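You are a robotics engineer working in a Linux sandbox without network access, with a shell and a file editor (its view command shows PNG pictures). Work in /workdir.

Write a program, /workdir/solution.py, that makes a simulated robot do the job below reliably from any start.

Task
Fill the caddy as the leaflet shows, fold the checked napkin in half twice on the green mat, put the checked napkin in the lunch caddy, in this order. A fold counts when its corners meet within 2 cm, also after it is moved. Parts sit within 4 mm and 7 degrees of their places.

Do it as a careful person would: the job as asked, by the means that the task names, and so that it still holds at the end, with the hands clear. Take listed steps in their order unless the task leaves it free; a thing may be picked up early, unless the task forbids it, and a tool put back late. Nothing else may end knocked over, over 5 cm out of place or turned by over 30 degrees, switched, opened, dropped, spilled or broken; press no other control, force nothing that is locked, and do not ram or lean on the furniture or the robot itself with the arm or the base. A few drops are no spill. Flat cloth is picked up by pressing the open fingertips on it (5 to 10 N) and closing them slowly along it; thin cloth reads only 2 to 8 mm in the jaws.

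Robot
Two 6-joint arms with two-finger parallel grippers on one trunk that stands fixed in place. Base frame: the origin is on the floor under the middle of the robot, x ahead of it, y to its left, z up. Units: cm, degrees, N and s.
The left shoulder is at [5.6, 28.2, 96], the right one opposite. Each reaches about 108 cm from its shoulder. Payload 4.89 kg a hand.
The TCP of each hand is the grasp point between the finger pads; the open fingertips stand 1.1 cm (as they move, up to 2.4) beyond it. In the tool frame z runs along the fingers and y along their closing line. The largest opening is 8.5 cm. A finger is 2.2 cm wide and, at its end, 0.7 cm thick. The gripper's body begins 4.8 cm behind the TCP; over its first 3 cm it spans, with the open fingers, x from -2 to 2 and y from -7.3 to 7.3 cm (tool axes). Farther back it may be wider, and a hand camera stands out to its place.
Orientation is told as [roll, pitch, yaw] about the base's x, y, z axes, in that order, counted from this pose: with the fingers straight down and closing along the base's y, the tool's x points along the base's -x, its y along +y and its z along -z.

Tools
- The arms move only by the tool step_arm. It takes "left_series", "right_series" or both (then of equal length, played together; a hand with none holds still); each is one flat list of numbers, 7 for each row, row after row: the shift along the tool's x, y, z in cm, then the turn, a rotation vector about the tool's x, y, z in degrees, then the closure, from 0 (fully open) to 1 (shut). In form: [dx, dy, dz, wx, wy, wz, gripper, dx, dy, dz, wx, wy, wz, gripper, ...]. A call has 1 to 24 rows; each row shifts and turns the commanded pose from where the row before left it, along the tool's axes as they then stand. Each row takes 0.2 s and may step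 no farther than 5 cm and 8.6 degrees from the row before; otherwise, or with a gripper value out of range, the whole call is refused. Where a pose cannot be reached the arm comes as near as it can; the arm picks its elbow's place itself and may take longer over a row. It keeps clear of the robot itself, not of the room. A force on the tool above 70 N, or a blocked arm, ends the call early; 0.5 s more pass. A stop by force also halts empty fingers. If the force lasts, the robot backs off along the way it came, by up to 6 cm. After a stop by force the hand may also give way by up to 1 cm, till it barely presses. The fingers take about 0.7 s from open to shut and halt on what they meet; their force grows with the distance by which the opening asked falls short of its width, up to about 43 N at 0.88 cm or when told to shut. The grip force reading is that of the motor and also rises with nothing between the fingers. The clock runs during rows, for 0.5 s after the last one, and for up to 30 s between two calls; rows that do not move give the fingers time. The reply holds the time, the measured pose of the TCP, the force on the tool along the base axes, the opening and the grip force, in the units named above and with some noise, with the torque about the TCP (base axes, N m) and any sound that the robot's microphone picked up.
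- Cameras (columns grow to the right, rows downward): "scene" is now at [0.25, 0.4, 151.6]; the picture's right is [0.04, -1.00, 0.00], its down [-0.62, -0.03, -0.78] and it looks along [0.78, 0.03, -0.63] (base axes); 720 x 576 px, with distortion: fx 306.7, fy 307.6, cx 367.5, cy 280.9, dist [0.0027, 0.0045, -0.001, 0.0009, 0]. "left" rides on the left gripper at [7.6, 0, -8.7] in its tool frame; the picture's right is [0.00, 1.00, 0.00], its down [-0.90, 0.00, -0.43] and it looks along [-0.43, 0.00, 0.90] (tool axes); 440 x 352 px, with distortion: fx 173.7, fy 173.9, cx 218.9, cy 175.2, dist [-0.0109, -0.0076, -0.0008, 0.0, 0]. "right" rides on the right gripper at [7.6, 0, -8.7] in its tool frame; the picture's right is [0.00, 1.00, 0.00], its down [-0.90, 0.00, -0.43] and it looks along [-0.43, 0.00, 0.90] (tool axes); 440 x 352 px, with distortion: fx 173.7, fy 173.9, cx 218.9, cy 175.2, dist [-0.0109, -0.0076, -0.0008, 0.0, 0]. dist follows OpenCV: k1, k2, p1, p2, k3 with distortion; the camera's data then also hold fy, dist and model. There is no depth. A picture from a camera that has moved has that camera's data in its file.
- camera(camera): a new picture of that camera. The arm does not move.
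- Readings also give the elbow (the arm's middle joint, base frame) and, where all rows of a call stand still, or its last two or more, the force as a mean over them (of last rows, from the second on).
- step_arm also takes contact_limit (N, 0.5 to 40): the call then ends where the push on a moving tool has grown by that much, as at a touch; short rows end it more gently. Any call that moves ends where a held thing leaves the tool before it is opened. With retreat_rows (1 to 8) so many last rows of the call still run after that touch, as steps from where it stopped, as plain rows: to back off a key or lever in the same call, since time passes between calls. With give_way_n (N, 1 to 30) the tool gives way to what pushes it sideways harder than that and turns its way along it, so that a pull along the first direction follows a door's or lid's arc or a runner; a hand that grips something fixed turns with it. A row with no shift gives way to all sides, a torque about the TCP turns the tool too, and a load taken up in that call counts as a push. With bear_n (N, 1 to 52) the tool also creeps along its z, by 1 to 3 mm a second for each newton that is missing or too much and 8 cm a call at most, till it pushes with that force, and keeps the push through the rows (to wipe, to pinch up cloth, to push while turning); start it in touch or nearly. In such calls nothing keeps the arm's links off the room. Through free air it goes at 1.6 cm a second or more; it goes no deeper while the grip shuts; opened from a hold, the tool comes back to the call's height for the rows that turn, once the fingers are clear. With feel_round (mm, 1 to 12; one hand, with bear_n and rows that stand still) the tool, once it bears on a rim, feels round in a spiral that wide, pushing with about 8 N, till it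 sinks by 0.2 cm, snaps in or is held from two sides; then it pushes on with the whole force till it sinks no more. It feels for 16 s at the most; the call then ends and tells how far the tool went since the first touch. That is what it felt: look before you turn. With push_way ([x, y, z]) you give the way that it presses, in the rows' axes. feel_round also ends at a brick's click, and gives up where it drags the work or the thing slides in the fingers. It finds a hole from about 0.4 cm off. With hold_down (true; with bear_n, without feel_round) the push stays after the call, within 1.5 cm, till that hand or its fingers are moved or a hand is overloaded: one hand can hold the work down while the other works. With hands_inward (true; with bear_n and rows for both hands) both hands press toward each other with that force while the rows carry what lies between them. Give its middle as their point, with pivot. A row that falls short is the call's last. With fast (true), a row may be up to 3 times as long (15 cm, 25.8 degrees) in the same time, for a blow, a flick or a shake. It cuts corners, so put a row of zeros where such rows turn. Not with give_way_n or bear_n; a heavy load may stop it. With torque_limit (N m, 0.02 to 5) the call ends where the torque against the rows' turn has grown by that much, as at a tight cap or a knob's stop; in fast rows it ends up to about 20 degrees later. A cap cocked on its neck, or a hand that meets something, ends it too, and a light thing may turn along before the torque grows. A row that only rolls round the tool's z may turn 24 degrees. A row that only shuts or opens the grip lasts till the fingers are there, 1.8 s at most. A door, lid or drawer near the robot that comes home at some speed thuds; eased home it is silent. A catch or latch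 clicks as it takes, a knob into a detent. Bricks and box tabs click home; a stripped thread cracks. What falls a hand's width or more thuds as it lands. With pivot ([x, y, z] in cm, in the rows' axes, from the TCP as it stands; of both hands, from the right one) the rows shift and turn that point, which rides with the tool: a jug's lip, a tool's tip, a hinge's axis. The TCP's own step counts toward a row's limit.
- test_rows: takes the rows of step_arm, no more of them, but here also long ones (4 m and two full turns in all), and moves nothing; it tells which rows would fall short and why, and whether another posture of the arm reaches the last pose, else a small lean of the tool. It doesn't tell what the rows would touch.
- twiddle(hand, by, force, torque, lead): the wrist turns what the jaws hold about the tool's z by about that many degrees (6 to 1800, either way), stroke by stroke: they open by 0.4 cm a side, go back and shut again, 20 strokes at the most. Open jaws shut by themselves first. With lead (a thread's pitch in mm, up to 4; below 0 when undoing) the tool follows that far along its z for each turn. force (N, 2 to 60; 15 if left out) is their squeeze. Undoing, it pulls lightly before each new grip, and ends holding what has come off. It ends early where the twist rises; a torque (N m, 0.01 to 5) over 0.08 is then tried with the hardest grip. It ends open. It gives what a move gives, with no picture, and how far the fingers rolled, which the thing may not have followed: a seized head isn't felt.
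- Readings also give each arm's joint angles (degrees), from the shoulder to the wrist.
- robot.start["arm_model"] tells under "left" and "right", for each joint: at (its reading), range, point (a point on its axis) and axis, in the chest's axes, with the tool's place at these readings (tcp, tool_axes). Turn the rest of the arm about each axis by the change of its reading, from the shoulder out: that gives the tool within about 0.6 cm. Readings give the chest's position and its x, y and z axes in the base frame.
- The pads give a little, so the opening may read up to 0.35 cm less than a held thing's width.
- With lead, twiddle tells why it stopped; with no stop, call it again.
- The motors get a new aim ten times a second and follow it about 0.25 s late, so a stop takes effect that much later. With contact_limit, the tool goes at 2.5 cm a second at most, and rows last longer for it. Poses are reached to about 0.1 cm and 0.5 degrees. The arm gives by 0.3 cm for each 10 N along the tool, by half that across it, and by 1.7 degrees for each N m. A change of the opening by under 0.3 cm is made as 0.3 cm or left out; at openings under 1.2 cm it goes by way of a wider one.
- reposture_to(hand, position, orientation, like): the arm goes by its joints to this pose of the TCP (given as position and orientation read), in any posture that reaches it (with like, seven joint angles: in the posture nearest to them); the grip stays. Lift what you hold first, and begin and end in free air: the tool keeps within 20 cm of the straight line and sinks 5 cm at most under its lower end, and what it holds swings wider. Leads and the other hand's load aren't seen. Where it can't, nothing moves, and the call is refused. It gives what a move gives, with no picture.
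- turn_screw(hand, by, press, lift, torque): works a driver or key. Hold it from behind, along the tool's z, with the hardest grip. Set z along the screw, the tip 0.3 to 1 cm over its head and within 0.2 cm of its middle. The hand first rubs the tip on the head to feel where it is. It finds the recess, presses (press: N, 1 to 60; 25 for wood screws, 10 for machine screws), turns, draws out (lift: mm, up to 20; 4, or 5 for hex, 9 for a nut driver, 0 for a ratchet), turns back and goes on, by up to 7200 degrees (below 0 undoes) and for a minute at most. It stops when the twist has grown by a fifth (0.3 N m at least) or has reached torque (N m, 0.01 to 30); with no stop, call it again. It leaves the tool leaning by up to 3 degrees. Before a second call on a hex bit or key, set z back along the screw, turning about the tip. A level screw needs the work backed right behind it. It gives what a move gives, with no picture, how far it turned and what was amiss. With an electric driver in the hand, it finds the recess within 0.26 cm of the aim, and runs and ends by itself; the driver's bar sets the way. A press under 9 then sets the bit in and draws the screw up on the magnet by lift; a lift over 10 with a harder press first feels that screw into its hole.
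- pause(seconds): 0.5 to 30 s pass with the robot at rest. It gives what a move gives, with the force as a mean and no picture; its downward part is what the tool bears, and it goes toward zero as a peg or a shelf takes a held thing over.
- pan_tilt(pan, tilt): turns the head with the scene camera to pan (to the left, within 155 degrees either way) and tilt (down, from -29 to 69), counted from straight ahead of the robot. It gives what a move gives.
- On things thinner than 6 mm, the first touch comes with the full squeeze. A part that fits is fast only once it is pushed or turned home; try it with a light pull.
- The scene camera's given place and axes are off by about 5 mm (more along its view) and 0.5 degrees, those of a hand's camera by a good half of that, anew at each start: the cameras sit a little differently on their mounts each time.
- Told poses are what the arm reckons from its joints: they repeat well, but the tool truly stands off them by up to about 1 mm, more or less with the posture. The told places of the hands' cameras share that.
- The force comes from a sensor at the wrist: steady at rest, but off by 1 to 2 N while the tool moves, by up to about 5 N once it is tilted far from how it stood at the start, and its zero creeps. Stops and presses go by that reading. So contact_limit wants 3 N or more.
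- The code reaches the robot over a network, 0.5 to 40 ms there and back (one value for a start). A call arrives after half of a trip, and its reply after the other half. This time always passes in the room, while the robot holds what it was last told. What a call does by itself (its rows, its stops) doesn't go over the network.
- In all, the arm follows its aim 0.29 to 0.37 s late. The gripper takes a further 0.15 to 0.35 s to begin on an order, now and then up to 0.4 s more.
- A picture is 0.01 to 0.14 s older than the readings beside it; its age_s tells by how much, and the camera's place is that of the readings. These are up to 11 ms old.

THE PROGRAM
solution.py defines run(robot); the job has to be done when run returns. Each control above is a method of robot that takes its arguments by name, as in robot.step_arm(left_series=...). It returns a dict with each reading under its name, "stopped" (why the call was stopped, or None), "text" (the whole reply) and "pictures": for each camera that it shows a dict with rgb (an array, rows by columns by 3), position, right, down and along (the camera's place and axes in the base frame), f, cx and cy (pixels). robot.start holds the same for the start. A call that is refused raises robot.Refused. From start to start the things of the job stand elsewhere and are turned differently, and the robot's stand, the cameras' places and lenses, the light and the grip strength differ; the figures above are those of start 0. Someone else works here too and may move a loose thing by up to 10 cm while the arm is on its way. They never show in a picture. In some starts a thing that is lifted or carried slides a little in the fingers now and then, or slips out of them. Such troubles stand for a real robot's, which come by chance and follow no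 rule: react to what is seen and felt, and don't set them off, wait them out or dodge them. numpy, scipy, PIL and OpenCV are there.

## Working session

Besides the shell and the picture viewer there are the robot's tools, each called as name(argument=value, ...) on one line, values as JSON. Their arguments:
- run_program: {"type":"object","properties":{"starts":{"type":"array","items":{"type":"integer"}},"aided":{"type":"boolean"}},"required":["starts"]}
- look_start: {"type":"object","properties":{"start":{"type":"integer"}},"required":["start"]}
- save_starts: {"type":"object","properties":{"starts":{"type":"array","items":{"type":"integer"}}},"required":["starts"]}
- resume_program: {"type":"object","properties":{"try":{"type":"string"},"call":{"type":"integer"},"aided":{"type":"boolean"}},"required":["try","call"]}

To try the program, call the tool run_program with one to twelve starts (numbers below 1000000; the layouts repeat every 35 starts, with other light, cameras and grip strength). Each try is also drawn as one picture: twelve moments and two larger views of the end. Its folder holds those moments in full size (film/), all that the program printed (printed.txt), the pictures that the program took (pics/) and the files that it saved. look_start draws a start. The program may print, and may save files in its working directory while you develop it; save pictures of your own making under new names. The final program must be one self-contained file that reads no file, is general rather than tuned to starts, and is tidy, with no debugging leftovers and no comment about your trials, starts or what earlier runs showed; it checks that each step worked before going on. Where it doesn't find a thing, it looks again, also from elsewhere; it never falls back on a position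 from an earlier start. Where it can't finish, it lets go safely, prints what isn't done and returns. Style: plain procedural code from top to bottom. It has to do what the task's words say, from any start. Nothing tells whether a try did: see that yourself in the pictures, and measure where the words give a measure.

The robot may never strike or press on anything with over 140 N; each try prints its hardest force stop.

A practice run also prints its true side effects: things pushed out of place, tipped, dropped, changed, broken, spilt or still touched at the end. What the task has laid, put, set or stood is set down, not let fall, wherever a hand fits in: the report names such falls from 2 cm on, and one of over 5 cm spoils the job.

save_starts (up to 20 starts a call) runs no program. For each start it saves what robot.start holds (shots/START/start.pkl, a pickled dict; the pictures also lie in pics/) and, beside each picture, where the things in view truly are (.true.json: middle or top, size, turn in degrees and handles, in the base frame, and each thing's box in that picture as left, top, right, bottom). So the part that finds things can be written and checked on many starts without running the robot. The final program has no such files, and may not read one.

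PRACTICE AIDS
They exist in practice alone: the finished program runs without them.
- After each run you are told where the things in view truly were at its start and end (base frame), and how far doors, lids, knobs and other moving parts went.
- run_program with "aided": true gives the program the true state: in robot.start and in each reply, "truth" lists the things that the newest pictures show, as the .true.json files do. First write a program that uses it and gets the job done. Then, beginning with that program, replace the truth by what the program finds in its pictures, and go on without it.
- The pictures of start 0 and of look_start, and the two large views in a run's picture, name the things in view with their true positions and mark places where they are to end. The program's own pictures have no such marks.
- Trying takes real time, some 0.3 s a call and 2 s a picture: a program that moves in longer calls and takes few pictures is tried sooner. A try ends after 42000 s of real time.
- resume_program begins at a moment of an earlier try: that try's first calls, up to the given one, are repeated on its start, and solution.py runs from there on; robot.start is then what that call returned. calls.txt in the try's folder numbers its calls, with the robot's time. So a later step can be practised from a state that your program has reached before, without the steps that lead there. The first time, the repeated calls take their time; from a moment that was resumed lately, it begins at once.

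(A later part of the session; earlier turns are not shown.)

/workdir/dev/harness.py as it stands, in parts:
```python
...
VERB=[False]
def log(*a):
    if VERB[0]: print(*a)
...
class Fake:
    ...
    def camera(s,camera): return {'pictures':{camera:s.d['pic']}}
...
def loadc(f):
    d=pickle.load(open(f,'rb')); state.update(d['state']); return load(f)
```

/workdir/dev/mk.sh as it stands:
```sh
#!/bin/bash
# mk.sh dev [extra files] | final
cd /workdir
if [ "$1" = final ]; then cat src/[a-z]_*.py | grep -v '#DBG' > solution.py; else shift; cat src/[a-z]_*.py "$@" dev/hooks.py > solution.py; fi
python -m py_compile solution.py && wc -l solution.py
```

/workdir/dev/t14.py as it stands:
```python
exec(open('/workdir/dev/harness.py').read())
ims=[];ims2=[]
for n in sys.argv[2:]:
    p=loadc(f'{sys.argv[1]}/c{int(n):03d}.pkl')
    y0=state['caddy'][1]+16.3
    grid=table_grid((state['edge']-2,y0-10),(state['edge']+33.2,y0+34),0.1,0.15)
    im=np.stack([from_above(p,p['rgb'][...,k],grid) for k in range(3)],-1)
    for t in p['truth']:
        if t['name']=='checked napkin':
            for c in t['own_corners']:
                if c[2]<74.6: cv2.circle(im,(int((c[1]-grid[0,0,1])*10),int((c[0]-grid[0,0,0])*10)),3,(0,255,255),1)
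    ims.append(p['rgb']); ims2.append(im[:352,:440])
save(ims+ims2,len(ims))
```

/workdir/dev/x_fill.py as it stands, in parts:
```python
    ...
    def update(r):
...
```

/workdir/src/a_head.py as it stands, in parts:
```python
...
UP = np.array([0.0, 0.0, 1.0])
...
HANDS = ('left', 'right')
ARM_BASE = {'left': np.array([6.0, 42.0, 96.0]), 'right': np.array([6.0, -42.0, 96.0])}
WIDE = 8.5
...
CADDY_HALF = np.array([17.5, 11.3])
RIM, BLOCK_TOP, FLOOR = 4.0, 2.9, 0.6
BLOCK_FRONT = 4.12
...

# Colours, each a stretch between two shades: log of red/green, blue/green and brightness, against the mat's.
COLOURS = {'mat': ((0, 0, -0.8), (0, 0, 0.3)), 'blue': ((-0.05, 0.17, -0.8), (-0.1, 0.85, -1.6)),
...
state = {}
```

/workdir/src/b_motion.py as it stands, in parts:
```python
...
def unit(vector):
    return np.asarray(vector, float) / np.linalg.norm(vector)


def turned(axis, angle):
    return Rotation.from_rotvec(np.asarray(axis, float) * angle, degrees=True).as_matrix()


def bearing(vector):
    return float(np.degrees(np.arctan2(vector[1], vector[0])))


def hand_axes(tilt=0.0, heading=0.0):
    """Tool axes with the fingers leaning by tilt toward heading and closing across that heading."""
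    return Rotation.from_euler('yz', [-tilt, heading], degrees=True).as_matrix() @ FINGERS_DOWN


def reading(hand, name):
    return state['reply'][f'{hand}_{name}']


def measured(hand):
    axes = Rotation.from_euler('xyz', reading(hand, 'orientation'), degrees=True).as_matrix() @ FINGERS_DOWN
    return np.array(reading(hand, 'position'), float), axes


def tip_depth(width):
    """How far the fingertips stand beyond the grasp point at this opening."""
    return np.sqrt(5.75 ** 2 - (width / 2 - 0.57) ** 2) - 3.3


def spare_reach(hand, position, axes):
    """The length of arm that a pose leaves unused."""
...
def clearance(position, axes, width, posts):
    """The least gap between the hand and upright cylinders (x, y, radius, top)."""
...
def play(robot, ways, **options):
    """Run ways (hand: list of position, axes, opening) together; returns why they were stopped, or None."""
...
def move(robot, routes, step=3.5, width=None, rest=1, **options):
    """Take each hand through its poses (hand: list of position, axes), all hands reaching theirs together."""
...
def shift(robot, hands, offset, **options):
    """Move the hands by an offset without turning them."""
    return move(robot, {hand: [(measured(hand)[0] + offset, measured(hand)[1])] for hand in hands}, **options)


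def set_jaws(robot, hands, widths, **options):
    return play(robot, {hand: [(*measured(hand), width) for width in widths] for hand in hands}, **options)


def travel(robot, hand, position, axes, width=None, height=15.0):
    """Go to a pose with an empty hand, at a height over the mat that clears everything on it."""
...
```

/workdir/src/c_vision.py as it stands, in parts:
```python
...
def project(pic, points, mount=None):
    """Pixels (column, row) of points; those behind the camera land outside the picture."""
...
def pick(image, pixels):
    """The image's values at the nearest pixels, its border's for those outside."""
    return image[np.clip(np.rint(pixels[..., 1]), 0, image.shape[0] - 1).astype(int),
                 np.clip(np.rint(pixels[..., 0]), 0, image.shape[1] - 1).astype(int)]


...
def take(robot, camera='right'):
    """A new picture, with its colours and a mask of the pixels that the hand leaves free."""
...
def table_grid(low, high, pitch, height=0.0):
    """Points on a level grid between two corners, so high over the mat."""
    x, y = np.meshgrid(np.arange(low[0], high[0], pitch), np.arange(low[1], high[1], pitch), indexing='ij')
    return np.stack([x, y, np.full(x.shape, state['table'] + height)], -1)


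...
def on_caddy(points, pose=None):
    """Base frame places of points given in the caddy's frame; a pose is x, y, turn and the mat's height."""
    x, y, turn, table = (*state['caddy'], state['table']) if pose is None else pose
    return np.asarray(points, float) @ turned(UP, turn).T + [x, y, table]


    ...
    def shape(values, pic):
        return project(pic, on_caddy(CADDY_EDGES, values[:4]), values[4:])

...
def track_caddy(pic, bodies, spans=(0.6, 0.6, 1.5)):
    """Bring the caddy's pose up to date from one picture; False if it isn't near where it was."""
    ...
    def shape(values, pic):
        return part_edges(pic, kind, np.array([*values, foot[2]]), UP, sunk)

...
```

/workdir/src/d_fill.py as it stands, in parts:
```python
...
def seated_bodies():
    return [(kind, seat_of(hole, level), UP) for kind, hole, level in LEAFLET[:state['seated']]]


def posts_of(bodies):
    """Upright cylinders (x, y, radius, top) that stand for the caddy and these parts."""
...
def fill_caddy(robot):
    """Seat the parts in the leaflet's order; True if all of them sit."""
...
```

View /workdir/dev/a.png

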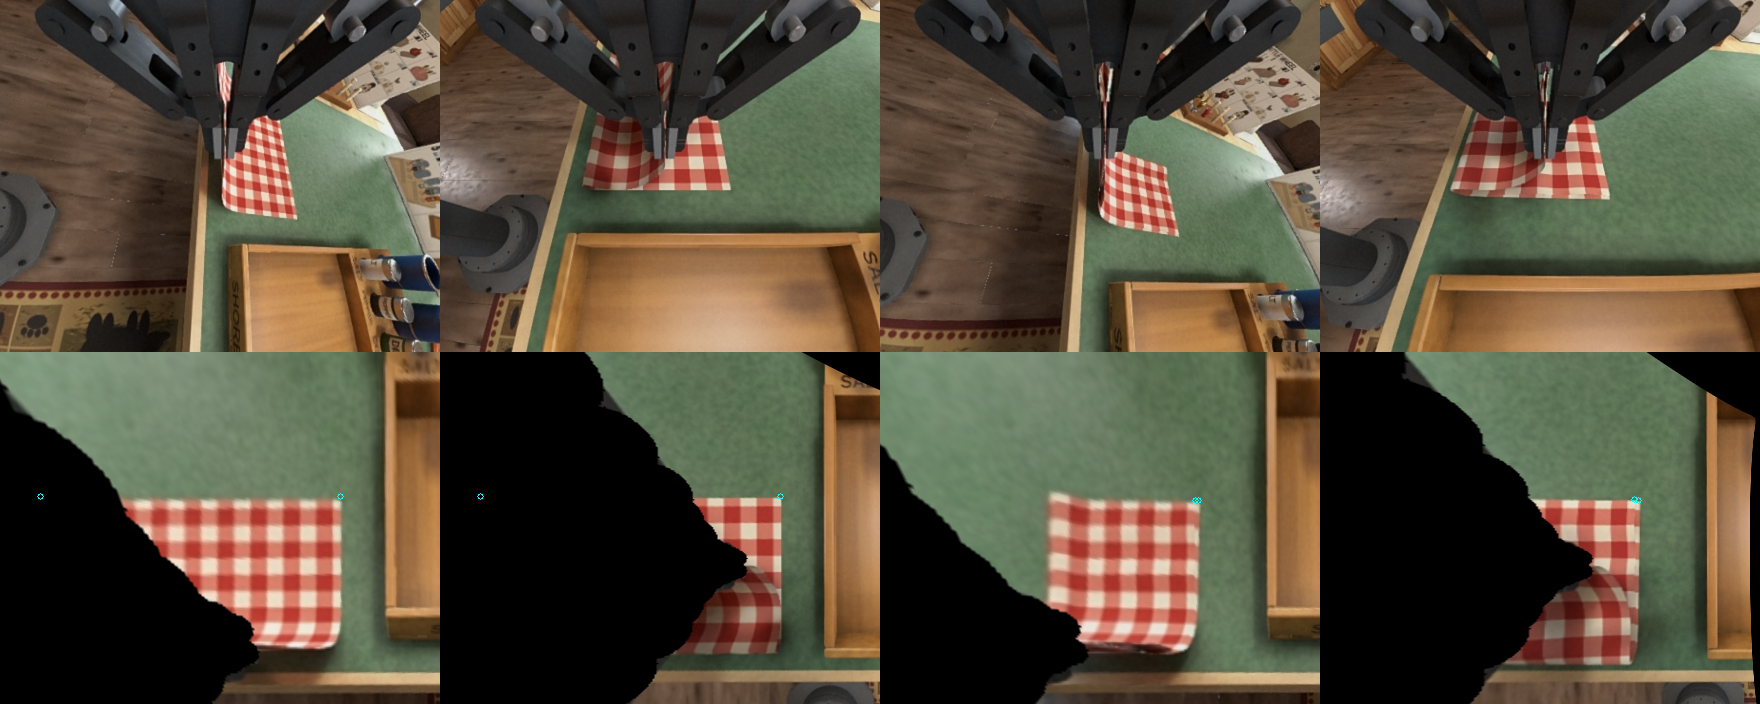

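```bash
cd /workdir; cp -r src dev/src_old1; python - <<'E'
s=open('src/a_head.py').read()
s=s.replace('''# Colours, each a stretch''','''# The napkin's side; how far it hangs over the table's edge to be taken; how far in from its corners it is held.
NAPKIN, OVERHANG, INSET = 30.0, 2.2, 1.5

# Colours, each a stretch''')
open('src/a_head.py','w').write(s)
E
cat > src/e_napkin.py <<'E'


# ---------------------------------------------------------------- seeing the napkin

def from_above(pic, image, grid):
    """An image of the picture's size, resampled on a level grid; zero where the picture shows nothing."""
    pixels = project(pic, grid).astype(np.float32)
    return cv2.remap(np.asarray(image * pic['free'], np.float32), pixels[..., 0], pixels[..., 1], cv2.INTER_LINEAR)


def cloth_border(pic, low, high, height=0.15):
    """The border of the checked cloth within a stretch of the mat: its points, and which are in free view; or None."""
    pitch = 0.15
    grid = table_grid(low, high, pitch, height)
    red, white = (from_above(pic, pic['colours'][name], grid) for name in ('red', 'grey'))
    mask = (red + white * cv2.dilate((red > 0.5).astype(np.uint8), np.ones((25, 25))) > 0.5).astype(np.uint8)
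    brush = cv2.getStructuringElement(cv2.MORPH_ELLIPSE, (5, 5))
    mask = cv2.morphologyEx(cv2.morphologyEx(mask, cv2.MORPH_CLOSE, brush), cv2.MORPH_OPEN, brush)
    labels = cv2.connectedComponents(mask)[1]
    redness = np.bincount(labels.ravel(), (red * mask).ravel())
    if redness.max() * pitch ** 2 < 15:
        return None
    patch = (labels == redness.argmax()).astype(np.uint8)
    columns, rows = max(cv2.findContours(patch, cv2.RETR_EXTERNAL, cv2.CHAIN_APPROX_NONE)[0], key=len)[:, 0].T
    in_view = cv2.erode(from_above(pic, 1, grid), np.ones((7, 7)))[rows, columns] > 0.99
    return grid[rows, columns, :2].astype(np.float32), in_view


def napkin_in(pic):
    """The outline of the napkin on the mat, with its corners counter-clockwise from the near right one; or None."""
    border = cloth_border(pic, (state['edge'] + 0.6, caddy_side() - 8), state['caddy'][:2] + [42, 72])
    if border is None:
        return None
    points, in_view = border
    corners = cv2.boxPoints(cv2.minAreaRect(points)).astype(float)
    corners = corners[np.argsort([bearing(corner - corners.mean(0)) for corner in corners])]
    for reach in (2.0, 1.0, 0.5):
        lines = []
        for first, second in zip(corners, np.roll(corners, -1, 0)):
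            along, length = unit(second - first), np.linalg.norm(second - first)
            ahead, aside = (points - first) @ along, (points - first) @ [along[1], -along[0]]
            near = in_view & (np.abs(aside) < reach) & (ahead > 1) & (ahead < length - 1)
            if near.sum() > 25:
                along, first = cv2.fitLine(points[near], cv2.DIST_L1, 0, 0.01, 0.01).reshape(2, 2)
            lines.append([along[1], -along[0], along[1] * first[0] - along[0] * first[1]])
        lines = np.array(lines)
        corners = np.array([np.linalg.lstsq(lines[[k - 1, k], :2], lines[[k - 1, k], 2], rcond=None)[0] for k in range(4)])
    stray = [abs(cv2.pointPolygonTest(corners.astype(np.float32), point.tolist(), True)) for point in points[in_view]]
    return dict(corners=corners, seen=in_view.mean(), stray=np.percentile(stray + [0], 97),
                overhangs=np.sum(points[:, 0] < state['edge'] + 0.9) > 30)


def size_of(corners):
    """How deep and how wide an outline is."""
    return np.linalg.norm(np.roll(corners, -1, 0) - corners, axis=1).reshape(2, 2).mean(0)


def corners_if(napkin, depth, width):
    """The corners, with those beyond the table's edge, if the napkin lies flat and has this size; or None."""
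    if napkin is None or napkin['stray'] > 1.5:
        return None
    corners = napkin['corners'].copy()
    if napkin['overhangs'] and size_of(corners)[0] < depth:
        corners[[0, 3]] = corners[[1, 2]] - depth * unit(corners[1] + corners[2] - corners[0] - corners[3])
    return corners if np.abs(size_of(corners) - [depth, width]).max() < 1.8 else None


def far_corner(pic, expected):
    """The cloth's far right corner, looked for near a place, and its far edge's slope (x by y); or None."""
    border = cloth_border(pic, expected - [7, 3], expected + [9, 14])
    if border is None:
        return None
    x, y = border[0][border[1]].T
    far, right = (x > np.percentile(x, 95) - 1.2) & (y > y.min() + 1) & (y < expected[1] + 13), y < y.min() + 1
    right &= (x > x.max() - 5) & (x < x.max() - 1)
    if far.sum() < 25 or right.sum() < 12:
        return None
    slope, offset = np.polyfit(y[far], x[far], 1)
    side = np.median(y[right])
    log('far corner', offset + slope * side, side, 'slope', slope)  #DBG
    return np.array([offset + slope * side, side]), slope


def caddy_side():
    """How far to the left the caddy reaches."""
    return on_caddy([(x * CADDY_HALF[0], CADDY_HALF[1], 0) for x in (-1, 1)])[:, 1].max()


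def viewing_pose(hand, spot, distance):
    """The most upright pose within reach from which a hand's camera sees a spot on the mat past the fingers."""
    for tilt in range(0, 46, 3):
        axes = hand_axes(tilt, bearing(spot - ARM_BASE[hand][:2]))
        position = [*spot, state['table']] - axes @ (np.array([7.6, 0, -8.7]) + distance * unit([-0.17, 0, 1]))
        if spare_reach(hand, position, axes) > 1.5:
            break
    return position, axes


def stand_by(robot, hand):
    """Take an empty hand up and out of the other one's way and view."""
    place, heading = ((-14, 62, 22), -60) if hand == 'left' else ((-20, -6, 22), 50)
    travel(robot, hand, on_caddy(place), hand_axes(0, heading), WIDE)


def look_at_napkin(robot, hand, spot, distance=38.0):
    """The napkin's outline, looked for at a spot and then around it till it is wholly in view; or None."""
    stand_by(robot, 'left' if hand == 'right' else 'right')
    napkin = None
    for offset in ((0, 0), (0, 0), (-10, -15), (5, 15), (0, 0)):
        aim = napkin['corners'].mean(0) if napkin else spot + offset
        travel(robot, hand, *viewing_pose(hand, aim, distance), WIDE)
        napkin = napkin_in(take(robot, hand))
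        log('napkin', napkin and [size_of(napkin['corners'])] + [napkin[key] for key in ('seen', 'stray', 'overhangs')], napkin and napkin['corners'].round(1).tolist())  #DBG
        if napkin and napkin['seen'] > 0.85:
            break
        distance += 4
    return napkin


# ---------------------------------------------------------------- handling the napkin

def tip_pose(tip, axes, width=0.0):
    """The hand's pose that has the middle of its fingertips at a place."""
    return np.asarray(tip, float) - axes[:, 2] * tip_depth(width), axes


def leaning(hand, lean):
    """Tool axes with the fingers closing ahead, pointing ahead by lean and a little toward the other hand."""
    return turned([0, 1, 0], -lean) @ hand_axes(8, -90 if hand == 'left' else 90)


def find_table_edge(robot):
    """See where the mat begins, left of the caddy, and feel for the table's edge before it; True once found."""
    y = caddy_side() + 5
    travel(robot, 'right', *viewing_pose('right', np.array([state['caddy'][0] - 18, y + 6]), 36), WIDE)
    pic = take(robot)
    grid = table_grid((state['caddy'][0] - 40, y), (state['caddy'][0], y + 14), 0.2)
    green = from_above(pic, pic['colours']['mat'], grid).sum(1) / np.maximum(from_above(pic, 1, grid).sum(1), 10)
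    mat_edge = grid[np.argmax(gaussian_filter1d(green, 2) > 0.5), 0, 0]
    axes = turned([0, 1, 0], -65) @ hand_axes(0, 90)
    travel(robot, 'right', *tip_pose([mat_edge - 8, y, state['table'] + 12], axes), 0)
    move(robot, {'right': [tip_pose([mat_edge - 4, y, state['table'] - 1.2], axes)]}, step=1.0, contact_limit=8)
    touched = shift(robot, ['right'], [5, 0, 0], step=0.2, rest=0, contact_limit=4)
    state['edge'] = (measured('right')[0] + axes[:, 2] * tip_depth(0))[0]
    log('mat edge', mat_edge, 'table edge', state['edge'], state['caddy'][0] - 22.3)  #DBG
    shift(robot, ['right'], [-4, 0, 0])
    return touched is not None and -3.5 < state['edge'] - mat_edge < 0.5


def drag(robot, corners, stations):
    """Press the left fingertips on the cloth at the first station (x, y, heading) and slide it through the others."""
    for tilt in (0, 10, 20, 30):
        poses = [tip_pose([x, y, state['table'] + 1.0], hand_axes(tilt, heading), WIDE) for x, y, heading in stations]
        if spare_reach('left', poses[0][0] + UP * 9, poses[0][1]) > 1:
            break
    stand_by(robot, 'right')
    travel(robot, 'left', poses[0][0] + UP * 9, poses[0][1], WIDE, 10)
    border = cloth_border(take(robot, 'left'), np.maximum(corners.min(0) - 6, [state['edge'] + 0.6, 0 - 99]), corners.max(0) + 6)
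    if border is None:
        return
    astray = [cv2.pointPolygonTest(corners.astype(np.float32), point.tolist(), True) for point in border[0][border[1] & (border[0][:, 0] > state['edge'] + 1)]]
    log('astray', np.percentile(np.abs(astray + [0]), [50, 75, 90]), len(astray))  #DBG
    if np.percentile(np.abs(astray + [0]), 75) > 2.5:
        return
    move(robot, {'left': poses[:1]}, step=2.0)
    set_jaws(robot, ['left'], [WIDE] * 5, bear_n=5)
    for position, axes in poses[1:]:
        move(robot, {'left': [([*position[:2], measured('left')[0][2]], axes)]}, step=1.5, bear_n=5)
    shift(robot, ['left'], UP * 6, step=2.0, rest=0)


def bring_to_edge(robot, corners, quarters):
    """Turn the napkin clockwise by quarters and slide it till its near side hangs over; gives its corners, or None."""
    size = np.maximum(np.round(size_of(corners) / (NAPKIN / 2)), 1) * NAPKIN / 2
    depth, width = np.roll(size, quarters)
    radius = np.hypot(depth, width) / 2
    goal = np.array([state['edge'] - OVERHANG + depth / 2, caddy_side() + 10 + width / 3])
    for _ in range(5):
        centre = corners.mean(0)
        skew = bearing(corners[1] + corners[2] - corners[0] - corners[3])
        if not quarters and abs(centre[0] - goal[0]) + abs(np.radians(skew)) * width / 2 < 0.65 and abs(centre[1] - goal[1]) < 1.5:
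            return corners
        if quarters:
            pivot = (state['edge'] + radius + 1, caddy_side() + radius + 3.5)
            headings = np.linspace(90 * quarters - 90, -90, 3)
            stations = [(*centre, headings[0] + skew), *[(*pivot, heading) for heading in headings], (*goal, -90)]
        else:
            back = depth / 4 * np.clip((centre[0] - goal[0]) / 5, 0, 1)
            stations = [(*centre - back * turned(UP, skew)[:2, 0], skew), (*goal - [back, 0], 0)]
        drag(robot, corners, stations)
        napkin = look_at_napkin(robot, 'right', goal)
        if napkin and napkin['overhangs']:
            quarters = 0
        corners = corners_if(napkin, *(size if quarters else (depth, width)))
        if corners is None:
            break
    return None


def sweep(robot, spots, stations, **options):
    """Take both hands' fingertips through stations (ahead of their spots, height, lean); True if they hold cloth."""
    move(robot, {hand: [tip_pose([spot[0] + ahead, spot[1], state['table'] + height], leaning(hand, lean))
                        for ahead, height, lean in stations] for hand, spot in spots.items()}, **options)
    return all(reading(hand, 'grip_width') > 0.06 for hand in HANDS)


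def scooping(hand, spot, ahead, height, width):
    """The pose and opening that have a hand's lower fingertip so far ahead of its spot and so high over the mat."""
    axes = leaning(hand, 55)
    lower = np.array([spot[0] + ahead, spot[1], state['table'] + height])
    return (*tip_pose(lower + axes[:, 1] * np.sign(axes[2, 1]) * width / 2, axes, width), width)


def let_go_at_edge(robot, spots):
    """Open both hands at the table's edge and draw them back from under the cloth."""
    stations = [*np.linspace((0, 0, 1.5), (0, -2, 5), 5), *np.linspace((0, -2, 5), (-5, -2, 5), 4)]
    for _ in range(2):
        if not play(robot, {hand: [scooping(hand, spots[hand], *station) for station in stations] for hand in HANDS}):
            break
    shift(robot, HANDS, UP * 12)


def take_edge(robot, corners):
    """Take the overhanging side by its faces, near both corners; gives the fingertips' spots, or None."""
    spots = {'right': np.array([state['edge'] - 0.45, corners[0][1] + INSET]),
             'left': np.array([state['edge'] - 0.45, corners[3][1] - INSET])}
    for hand in ('right', 'left'):
        travel(robot, hand, *scooping(hand, spots[hand], -3, 6, 6), 10)
    seen = far_corner(take(robot), corners[1])
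    if seen is None or np.linalg.norm(seen[0] - corners[1]) > 2:
        return None
    move(robot, {hand: [scooping(hand, spots[hand], ahead, -2.5, 6)[:2] for ahead in (-3, 0)] for hand in HANDS}, step=1.2)
    peek(robot, 'right')  #DBG
    stations = [*np.linspace((0, -2.5, 6), (0, 0, 4), 5), *np.linspace((0, 0, 4), (0, 0, 1.4), 5), *[(0, 0, 0)] * 4]
    play(robot, {hand: [scooping(hand, spots[hand], *station) for station in stations] for hand in HANDS})
    note(robot, 'taken')  #DBG
    if sweep(robot, spots, [(0, 3, 50)], step=1.2, rest=0):
        return spots
    sweep(robot, spots, [(0, 0.3, 55)], step=1.2)
    let_go_at_edge(robot, spots)
    return None


def halve(robot, corners, thickness):
    """Lift the overhanging side and lay it on the far one, which stays on the mat."""
    spots = take_edge(robot, corners)
    if spots is None:
        return
    bite = spots['right'][0] - corners[[0, 3], 0].mean() + 0.4
    hang = NAPKIN / 2 - bite
    held = sweep(robot, spots, [(-1.5, hang, 25)], step=1.2, rest=2)
    note(robot, 'lifted')  #DBG
    corner, slope, lying = np.array([spots['right'][0] + NAPKIN / 2 + 3.8, corners[1][1]]), 0.0, spots
    for stations in ([(-NAPKIN / 2, hang, 15), (-bite - 5, 5.5, 0)], None):
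        if held:
            corner, slope = far_corner(take(robot), corner) or (corner, slope)
            lying = {hand: corner + (spot[1] - corners[0][1]) * np.array([0.7 * slope, 1]) for hand, spot in spots.items()}
            if stations is None:
                lean = next((lean for lean in (-12, -8, -4, 0) if spare_reach('right', *tip_pose([lying['right'][0] - bite, lying['right'][1], state['table'] + 1], leaning('right', lean))) > 0.8), 4)
                stations = [(-bite, 0.7 + thickness, lean)]
                log('lean', lean, 'bite', bite)  #DBG
            held = sweep(robot, lying, stations, step=1.1, rest=2)
            note(robot, 'leg')  #DBG
    if held:
        set_jaws(robot, HANDS, [1.4, 1.4])
        sweep(robot, lying, [(3 - bite, 1.0 + 1.5 * thickness, lean + 8), (4 - bite, 7, lean + 17)], step=1.0)
        note(robot, 'FOLDED')  #DBG
    else:
        sweep(robot, spots, [(2, hang, 20), (-3, 4, 50), (0, 0.3, 55)], step=1.2)
        let_go_at_edge(robot, spots)


def fold_napkin(robot):
    """Fold the napkin in half twice; gives its corners then, or None."""
    napkin = look_at_napkin(robot, 'left', state['caddy'][:2] + [10, 38])
    half = NAPKIN / 2
    for _ in range(6):
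        for size, quarters, thickness in (((NAPKIN, NAPKIN), 0, 0.4), ((half, NAPKIN), 1, 0.8), ((NAPKIN, half), 0, 0.8)):
            corners = corners_if(napkin, *size)
            if corners is not None:
                break
        else:
            return None
        corners = bring_to_edge(robot, corners, quarters)
        if corners is not None:
            halve(robot, corners, thickness)
        napkin = look_at_napkin(robot, 'right', np.array([state['edge'] + 12, caddy_side() + 18]), 34)
        corners = corners_if(napkin, half, half)
        if corners is not None and not napkin['overhangs']:
            return corners
    return None


def lay_in_tray(robot, corners):
    """Take the folded napkin by its overhanging side, let it hang, and lay it in the tray from the far end."""
    spots = take_edge(robot, corners)
    if spots is None:
        return
    hang = NAPKIN / 2 - OVERHANG
    held = sweep(robot, spots, [(2.5, hang + RIM + 2, 20)], step=1.2, rest=2)
    note(robot, 'lifted')  #DBG
    track_caddy(take(robot), seated_bodies())
    middle = np.mean(list(spots.values()), axis=0)
    ends = {hand: on_caddy([-10.8, spot[1] - middle[1], 0])[:2] for hand, spot in spots.items()}
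    held = held and sweep(robot, ends, [(hang, hang + RIM + 2, 20)], step=2.0, rest=2)
    note(robot, 'over')  #DBG
    sweep(robot, ends, [(hang, hang + FLOOR + 0.6, 20), (hang - 4, hang + FLOOR - 2, 22), (0, FLOOR + 1.3, 23)], step=1.2)
    note(robot, 'down')  #DBG
    set_jaws(robot, HANDS, [1.5, 1.5])
    sweep(robot, ends, [(-1.8, FLOOR + 3.2, 18), (-2.5, 10, 15)], step=1.0)
    note(robot, 'STOWED')  #DBG


def napkin_in_tray(robot):
    """Whether the napkin is seen to lie flat in the caddy's tray."""
    stand_by(robot, 'left')
    travel(robot, 'right', *viewing_pose('right', on_caddy([-6, 0, 0])[:2], 30), WIDE)
    pic = take(robot)
    track_caddy(pic, seated_bodies())
    tray = on_caddy([(x, y, 0) for x in (1 - CADDY_HALF[0], BLOCK_FRONT) for y in (1 - CADDY_HALF[1], CADDY_HALF[1] - 1)])[:, :2]
    border = cloth_border(pic, tray.min(0), tray.max(0), FLOOR + 1.2)
    log('in tray', border and cv2.contourArea(border[0]))  #DBG
    return border is not None and cv2.contourArea(border[0]) > 0.75 * (NAPKIN / 2) ** 2


def stow_napkin(robot, corners):
    """Put the folded napkin in the caddy, held by the side where all its layers end; True once it lies there."""
    quarters = 2
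    for _ in range(3):
        corners = bring_to_edge(robot, corners, quarters)
        if corners is None:
            break
        lay_in_tray(robot, corners)
        if napkin_in_tray(robot):
            return True
        corners, quarters = corners_if(look_at_napkin(robot, 'right', corners.mean(0)), NAPKIN / 2, NAPKIN / 2), 0
        if corners is None:
            break
    return False
E
cat > src/z_run.py <<'E'


# ---------------------------------------------------------------- the job

def do_job(robot):
    """Take the steps in their order; gives what is left undone."""
    move(robot, {'left': [([58, 50, 104], hand_axes())]})
    if not fill_caddy(robot):
        return 'filling the caddy, folding the napkin and putting it in the caddy'
    corners = fold_napkin(robot) if find_table_edge(robot) else None
    if corners is None:
        return 'folding the napkin and putting it in the caddy'
    if not stow_napkin(robot, corners):
        return 'putting the napkin in the caddy'
    return None


def run(robot):
    state.update({'reply': robot.start, 'width': {hand: WIDE for hand in HANDS}, 'mount': np.zeros(6), 'table': 74.0,
                  'mat colour': np.array([120, 145, 105], np.float32), 'seated': 0, 'loose': []})
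    undone = do_job(robot)
    print(f'Not done: {undone}.' if undone else 'Done.')
E
cat > dev/xd.py <<'E'


def peek(robot, cam='scene'):
    robot.camera(camera=cam)
def note(robot, tag):
    tips = [(measured(h)[0] + measured(h)[1][:, 2] * tip_depth(max(reading(h, 'grip_width'), 0))).round(1) for h in HANDS]
    log(tag, 'w', [reading(h, 'grip_width') for h in HANDS], tips); peek(robot)
E
cat > dev/t15.py <<'E'
exec(open('/workdir/dev/harness.py').read())
VERB[0]=True
for n in (22,25,29,32,60,63,67,70,99,102):
    p=loadc(f'runs/023_start102/c{n:03d}.pkl')
    c=np.array([t['own_corners'] for t in p['truth'] if t['name']=='checked napkin'][0])
    far=c[c[:,0]>70]; 
    e=far[far[:,1].argmin()][:2] if len(far) else np.array([76.6,0.5])
    print(n,p['name'],'true',e); far_corner(p,e+[0.7,0.5])
for n in (18,44,56,82,95):
    p=loadc(f'runs/023_start102/c{n:03d}.pkl'); k=napkin_in(p); print(n,size_of(k['corners']),k['stray'],k['overhangs'])
state['caddy']=np.array([85.5,-18,0]);state['table']=74
def tp(tip,axes,w): return np.asarray(tip,float)-axes[:,2]*tip_depth(w),axes
for x,h,lean,w in ((-11.5,1.8,30,1.5),(-10.8,1.9,23,1.5),(-12.6,3.8,18,1.5),(-11.7,2.8,20,1.5),(2,14,20,0),(2,18.8,20,0),(-2,11.4,22,0)):
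    print(x,h,lean,[round(clearance(*tp(on_caddy([x,y,h]),leaning(hand,lean),w),w,posts_of(seated_bodies())),2) for hand,y in (('left',6.2),('right',-6.2))])
E
python dev/t15.py
```

```text
22 right true [91.5 -1.7]
25 right true [91.1 -1.8]
29 right true [82.2 -1.9]
far corner 81.97120588480469 -2.0 slope 0.005061513519604537
32 right true [82.2 -1.9]
far corner 81.90199268836184 -2.0 slope 0.02744878664286554
60 right true [91.6  0.9]
63 right true [91.1  0.9]
67 right true [81.8  0.3]
far corner 81.65214819101347 0.05 slope 0.03998277558813931
70 right true [81.8  0.3]
far corner 81.70719903857024 0.05 slope 0.02518924945586658
99 right true [76.6  0.5]
102 right true [76.6  0.5]
18 [27.45 30.22] 0.16241462119990085 True
44 [15.13 30.19] 0.202107672460327 False
56 [27.53 15.39] 0.17132604898509102 True
82 [15.35 15.91] 0.20022689041653693 False
95 [12.61 15.5 ] 0.17832818070420756 True
-11.5 1.8 30 [np.float64(-0.27), np.float64(-0.27)]
-10.8 1.9 23 [np.float64(0.77), np.float64(0.77)]
-12.6 3.8 18 [np.float64(2.01), np.float64(2.02)]
-11.7 2.8 20 [np.float64(1.6), np.float64(1.62)]
2 14 20 [np.float64(7.78), np.float64(7.0)]
2 18.8 20 [np.float64(12.15), np.float64(11.29)]
-2 11.4 22 [np.float64(7.8), np.float64(7.8)]
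```

```bash
cd /workdir; python dev/t14.py runs/023_start102 22 60 99
```

```text
(no output)
```

View /workdir/dev/a.png

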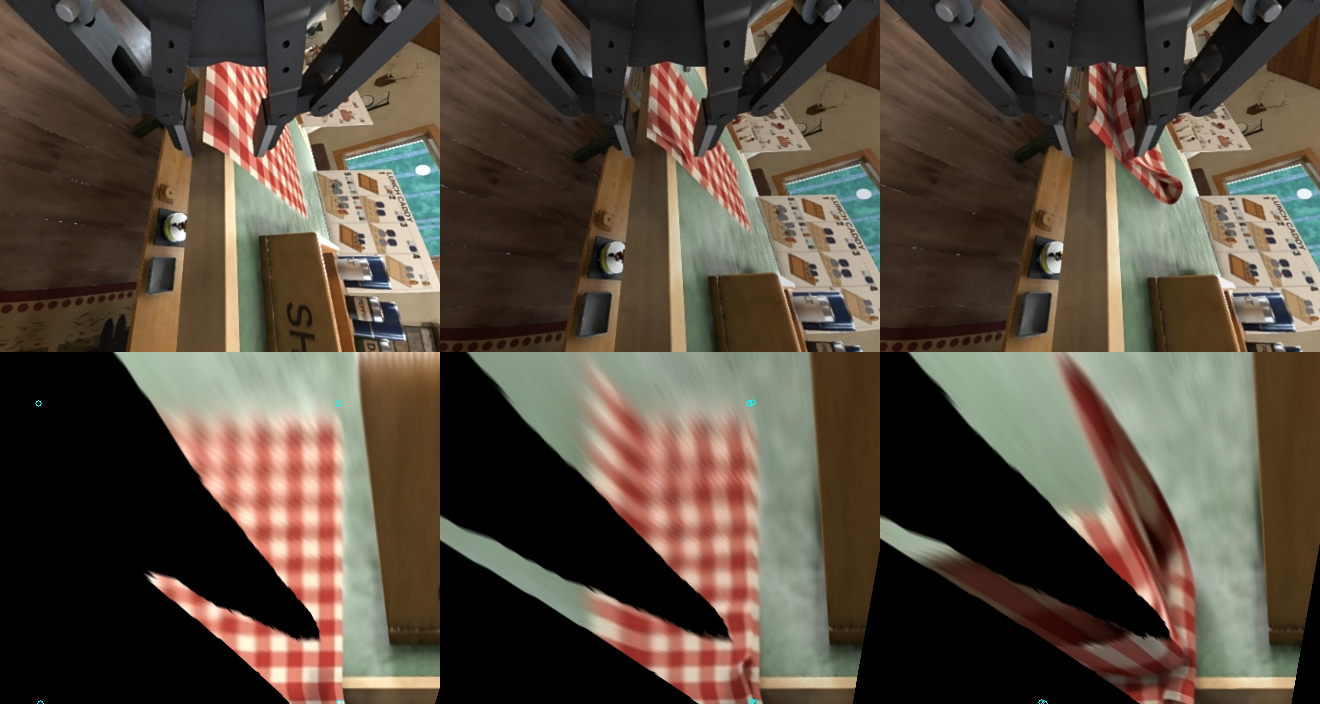

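```bash
cd /workdir; python - <<'E'
s=open('src/e_napkin.py').read()
a=s.index('def far_corner'); b=s.index('def caddy_side')
s=s[:a]+'''def lies_there(pic, corners):
    """Whether the picture shows the napkin's checks just inside each side of an outline that is in view."""
    inner = corners - 2.2 * np.array([unit(corner - corners.mean(0)) for corner in corners])
    sides = np.linspace(inner, np.roll(inner, -1, 0), 40, axis=1)
    pixels = project(pic, np.dstack([sides, np.full((4, 40), state['table'] + 0.2)]))
    seen = pick(pic['free'], pixels)
    red = (pick(pic['colours']['red'], pixels) * seen).sum(1)
    log('lies there', red / np.maximum(seen.sum(1), 1), seen.sum(1))  #DBG
    return bool(np.all((seen.sum(1) < 12) | (red > 0.15 * seen.sum(1))))


def far_corner(pic, expected):
    """The far right corner of the cloth on the mat, looked for near a place; that place if it doesn't show."""
    border = cloth_border(pic, expected - [7, 3], expected + [9, 12], 0.0)
    if border is None:
        return expected
    x, y = border[0][border[1]].T
    far, right = (x > x.max() - 1) & (y < y.min() + 7), (y < y.min() + 1) & (x > x.max() - 5)
    log('far corner', np.median(x[far]), np.median(y[right]), far.sum(), right.sum())  #DBG
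    return np.array([np.median(x[far]), np.median(y[right])]) if far.sum() > 25 and right.sum() > 15 else expected


'''+s[b:]
a=s.index("    border = cloth_border(take(robot, 'left')"); b=s.index("    move(robot, {'left': poses[:1]}, step=2.0)")
s=s[:a]+"    if not lies_there(take(robot, 'left'), corners):\n        return\n"+s[b:]
a=s.index('def take_edge'); b=s.index('def fold_napkin')
s=s[:a]+'''def take_edge(robot, corners):
    """Take the overhanging side by its faces, near both corners; gives the fingertips' spots, or None."""
    bite = state['edge'] - 0.45 - corners[[0, 3], 0].max()
    spots = {'right': corners[0] + [bite, INSET], 'left': corners[3] + [bite, -INSET]}
    for hand in ('right', 'left'):
        travel(robot, hand, *scooping(hand, spots[hand], -3, 6, 6), 10)
    if not lies_there(take(robot), corners):
        return None
    move(robot, {hand: [scooping(hand, spots[hand], ahead, -2.5, 6)[:2] for ahead in (-3, 0)] for hand in HANDS}, step=1.2)
    peek(robot, 'right')  #DBG
    stations = [*np.linspace((0, -2.5, 6), (0, 0, 4), 5), *np.linspace((0, 0, 4), (0, 0, 1.4), 5), *[(0, 0, 0)] * 4]
    play(robot, {hand: [scooping(hand, spots[hand], *station) for station in stations] for hand in HANDS})
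    note(robot, 'taken')  #DBG
    if sweep(robot, spots, [(0, 3, 50)], step=1.2, rest=0):
        return spots
    put_back(robot, spots)
    return None


def halve(robot, corners, thickness):
    """Lift the overhanging side and lay it on the far one, which stays on the mat."""
    spots = take_edge(robot, corners)
    if spots is None:
        return
    bite = spots['right'][0] - corners[0][0] + 0.2
    hang = NAPKIN / 2 - bite
    if not sweep(robot, spots, [(-1.5, hang, 25)], step=1.2, rest=2):
        return put_back(robot, spots)
    note(robot, 'lifted')  #DBG
    corner = far_corner(take(robot), corners[1] - [9.5, 0])
    ends = {hand: corner + spot - spots['right'] + [-bite, INSET] for hand, spot in spots.items()}
    if not sweep(robot, ends, [(-hang, hang, 15), (-5, 5.5, 0)], step=1.2, rest=2):
        return put_back(robot, spots, [(2, hang, 20)])
    note(robot, 'over')  #DBG
    drift = far_corner(take(robot), corner) - corner
    ends = {hand: end + drift for hand, end in ends.items()}
    for lean in (-12, -8, -4, 0, 4):
        if spare_reach('right', *tip_pose([*ends['right'], state['table']], leaning('right', lean))) > 0.8:
            break
    log('lean', lean, 'bite', bite)  #DBG
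    sweep(robot, ends, [(0, 0.6 + thickness, lean)], step=1.0)
    note(robot, 'down')  #DBG
    set_jaws(robot, HANDS, [1.4, 1.4])
    sweep(robot, ends, [(3, 0.8 + 1.7 * thickness, lean + 8), (4, 7, lean + 17)], step=1.0)
    note(robot, 'FOLDED')  #DBG


'''+s[b:]
a=s.index('def let_go_at_edge'); b=s.index('def take_edge')
s=s[:a]+'''def put_back(robot, spots, stations=()):
    """Lay what the hands still hold back at the table's edge, and draw the fingers out from under it."""
    log('PUT BACK', [reading(hand, 'grip_width') for hand in HANDS]); peek(robot)  #DBG
    for station in (*stations, (-2, 4, 50), (0, 0.3, 55)):
        sweep(robot, spots, [station], step=1.2)
    stations = [*np.linspace((0, 0, 1.5), (0, -2, 5), 5), *np.linspace((0, -2, 5), (-5, -2, 5), 4)]
    for _ in range(2):
        if not play(robot, {hand: [scooping(hand, spots[hand], *station) for station in stations] for hand in HANDS}):
            break
    shift(robot, HANDS, UP * 12)


'''+s[b:]
open('src/e_napkin.py','w').write(s)
E
cat > dev/t15.py <<'E'
exec(open('/workdir/dev/harness.py').read())
VERB[0]=True
for n in (29,32,67,70):
    p=loadc(f'runs/023_start102/c{n:03d}.pkl')
    c=np.array([t['own_corners'] for t in p['truth'] if t['name']=='checked napkin'][0])
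    far=c[c[:,2]<74.5]; 
    e=far[far[:,1].argmin()][:2]
    print(n,p['name'],'true',e); far_corner(p,e+[0.7,0.5])
for n,m,size in ((18,22,(30,30)),(56,60,(30,15)),(95,99,(15,15))):
    p=loadc(f'runs/023_start102/c{n:03d}.pkl'); c=corners_if(napkin_in(p),*size); print(c.round(1).tolist())
    p=loadc(f'runs/023_start102/c{m:03d}.pkl')
    for d in ((0,0),(4,0),(-4,0),(0,4),(0,-4)): print(d,lies_there(p,c+d))
E
python dev/t15.py; dev/mk.sh dev dev/xd.py; nproc; free -g | head -2
```

```text
29 right true [82.2 -1.9]
far corner 82.2 -2.0 47 34
32 right true [82.2 -1.9]
far corner 82.05 -2.0 50 37
67 right true [81.8  0.3]
far corner 81.95 0.2 47 34
70 right true [81.8  0.3]
far corner 81.8 0.2 49 36
[[61.5, -2.0], [91.5, -1.899999976158142], [91.5, 28.399999618530273], [61.5, 28.299999237060547]]
lies there [0.91 0.   0.   0.98] [40 24  0  8]
(0, 0) False
lies there [0.79 0.   0.   0.34] [40 28  0 14]
(4, 0) False
lies there [0.96 0.52 0.   0.  ] [38 20  0  0]
(-4, 0) True
lies there [0.18 0.   0.   0.94] [32 18  0  2]
(0, 4) False
lies there [0.  0.  0.  0.7] [40 30  0 14]
(0, -4) False
[[61.5, 0.30000001192092896], [91.5, 0.699999988079071], [91.69999694824219, 16.200000762939453], [61.70000076293945, 15.800000190734863]]
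lies there [0.62 0.11 0.19 0.64] [40 40 20 23]
(0, 0) False
lies there [0.47 0.   0.14 0.32] [40 40 26 40]
(4, 0) False
lies there [0.73 0.57 0.19 0.  ] [39 40 14  0]
(-4, 0) True
lies there [0.85 0.11 0.   0.64] [35 40 12 11]
(0, 4) False
lies there [0.   0.   0.67 0.42] [40 40 27 35]
(0, -4) False
[[61.70000076293945, 0.30000001192092896], [76.69999694824219, 0.5], [76.69999694824219, 16.100000381469727], [61.70000076293945, 16.0]]
lies there [0.43 0.64 0.46 0.49] [40 23 16 21]
(0, 0) True
lies there [0.35 0.23 0.46 0.41] [40 35 16 40]
(4, 0) True
lies there [0.47 0.29 0.55 0.  ] [37 15 14  0]
(-4, 0) True
lies there [0.48 0.98 0.02 0.47] [26 10 13  9]
(0, 4) False
lies there [0.   0.43 0.18 0.4 ] [40 35 17 34]
(0, -4) False
1230 solution.py
2
               total        used        free      shared  buff/cache   available
Mem:               3           0           3           0           0           3
```

```bash
cd /workdir; python - <<'E'
s=open('src/e_napkin.py').read()
a=s.index('def lies_there'); b=s.index('def far_corner')
s=s[:a]+'''def lies_there(pic, corners):
    """Whether the picture shows the napkin's checks inside each side of an outline that it has a good view of."""
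    inward = np.array([unit(corners.mean(0) - corner) for corner in corners])
    sides = np.hstack([np.linspace(inner, np.roll(inner, -1, 0), 30, axis=1)
                       for inner in (corners + 1.8 * inward, corners + 3.9 * inward)])
    points = np.dstack([sides, np.full(sides.shape[:2], state['table'] + 0.2)])
    pixels, rays = project(pic, points), pic['position'] - points
    seen = pick(pic['free'], pixels) * (rays[..., 2] > 0.35 * np.linalg.norm(rays, axis=-1))
    red = (pick(pic['colours']['red'], pixels) * seen).sum(1)
    log('lies there', red / np.maximum(seen.sum(1), 1), seen.sum(1))  #DBG
    return bool(np.all((seen.sum(1) < 20) | (red > 0.15 * seen.sum(1))))


'''+s[b:]
open('src/e_napkin.py','w').write(s)
E
python dev/t15.py | tail -33 | paste - - | cut -c1-120; dev/mk.sh dev dev/xd.py
```

```text
[[61.5, -2.0], [91.5, -1.899999976158142], [91.5, 28.399999618530273], [61.5, 28.299999237060547]]	lies there [0.74 0.  
(0, 0) True	lies there [0.98 0.   0.   0.98] [1 0 0 1]
(4, 0) True	lies there [0.65 0.   0.   0.  ] [16  0  0  2]
(-4, 0) True	lies there [1. 0. 0. 1.] [1 0 0 1]
(0, 4) True	lies there [0.   0.   0.   0.47] [13  0  0 17]
(0, -4) True	[[61.5, 0.30000001192092896], [91.5, 0.699999988079071], [91.69999694824219, 16.200000762939453], [61.70000
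lies there [0.63 0.   0.   0.99] [2 0 0 4]	(0, 0) True
lies there [0. 0. 0. 0.] [0 0 0 0]	(4, 0) True
lies there [0.5  0.   0.   0.03] [10  0  0  5]	(-4, 0) True
lies there [0. 0. 0. 0.] [0 0 0 0]	(0, 4) True
lies there [0.   0.   0.   0.28] [ 8  0  0 20]	(0, -4) True
[[61.70000076293945, 0.30000001192092896], [76.69999694824219, 0.5], [76.69999694824219, 16.100000381469727], [61.700000
(0, 0) True	lies there [0. 0. 0. 0.] [0 0 0 0]
(4, 0) True	lies there [0.27 0.   0.   0.  ] [19  0  0  4]
(-4, 0) True	lies there [0. 0. 0. 0.] [0 0 0 0]
(0, 4) True	lies there [0.   0.   0.   0.31] [19  0  0 22]
(0, -4) True	
1232 solution.py
```

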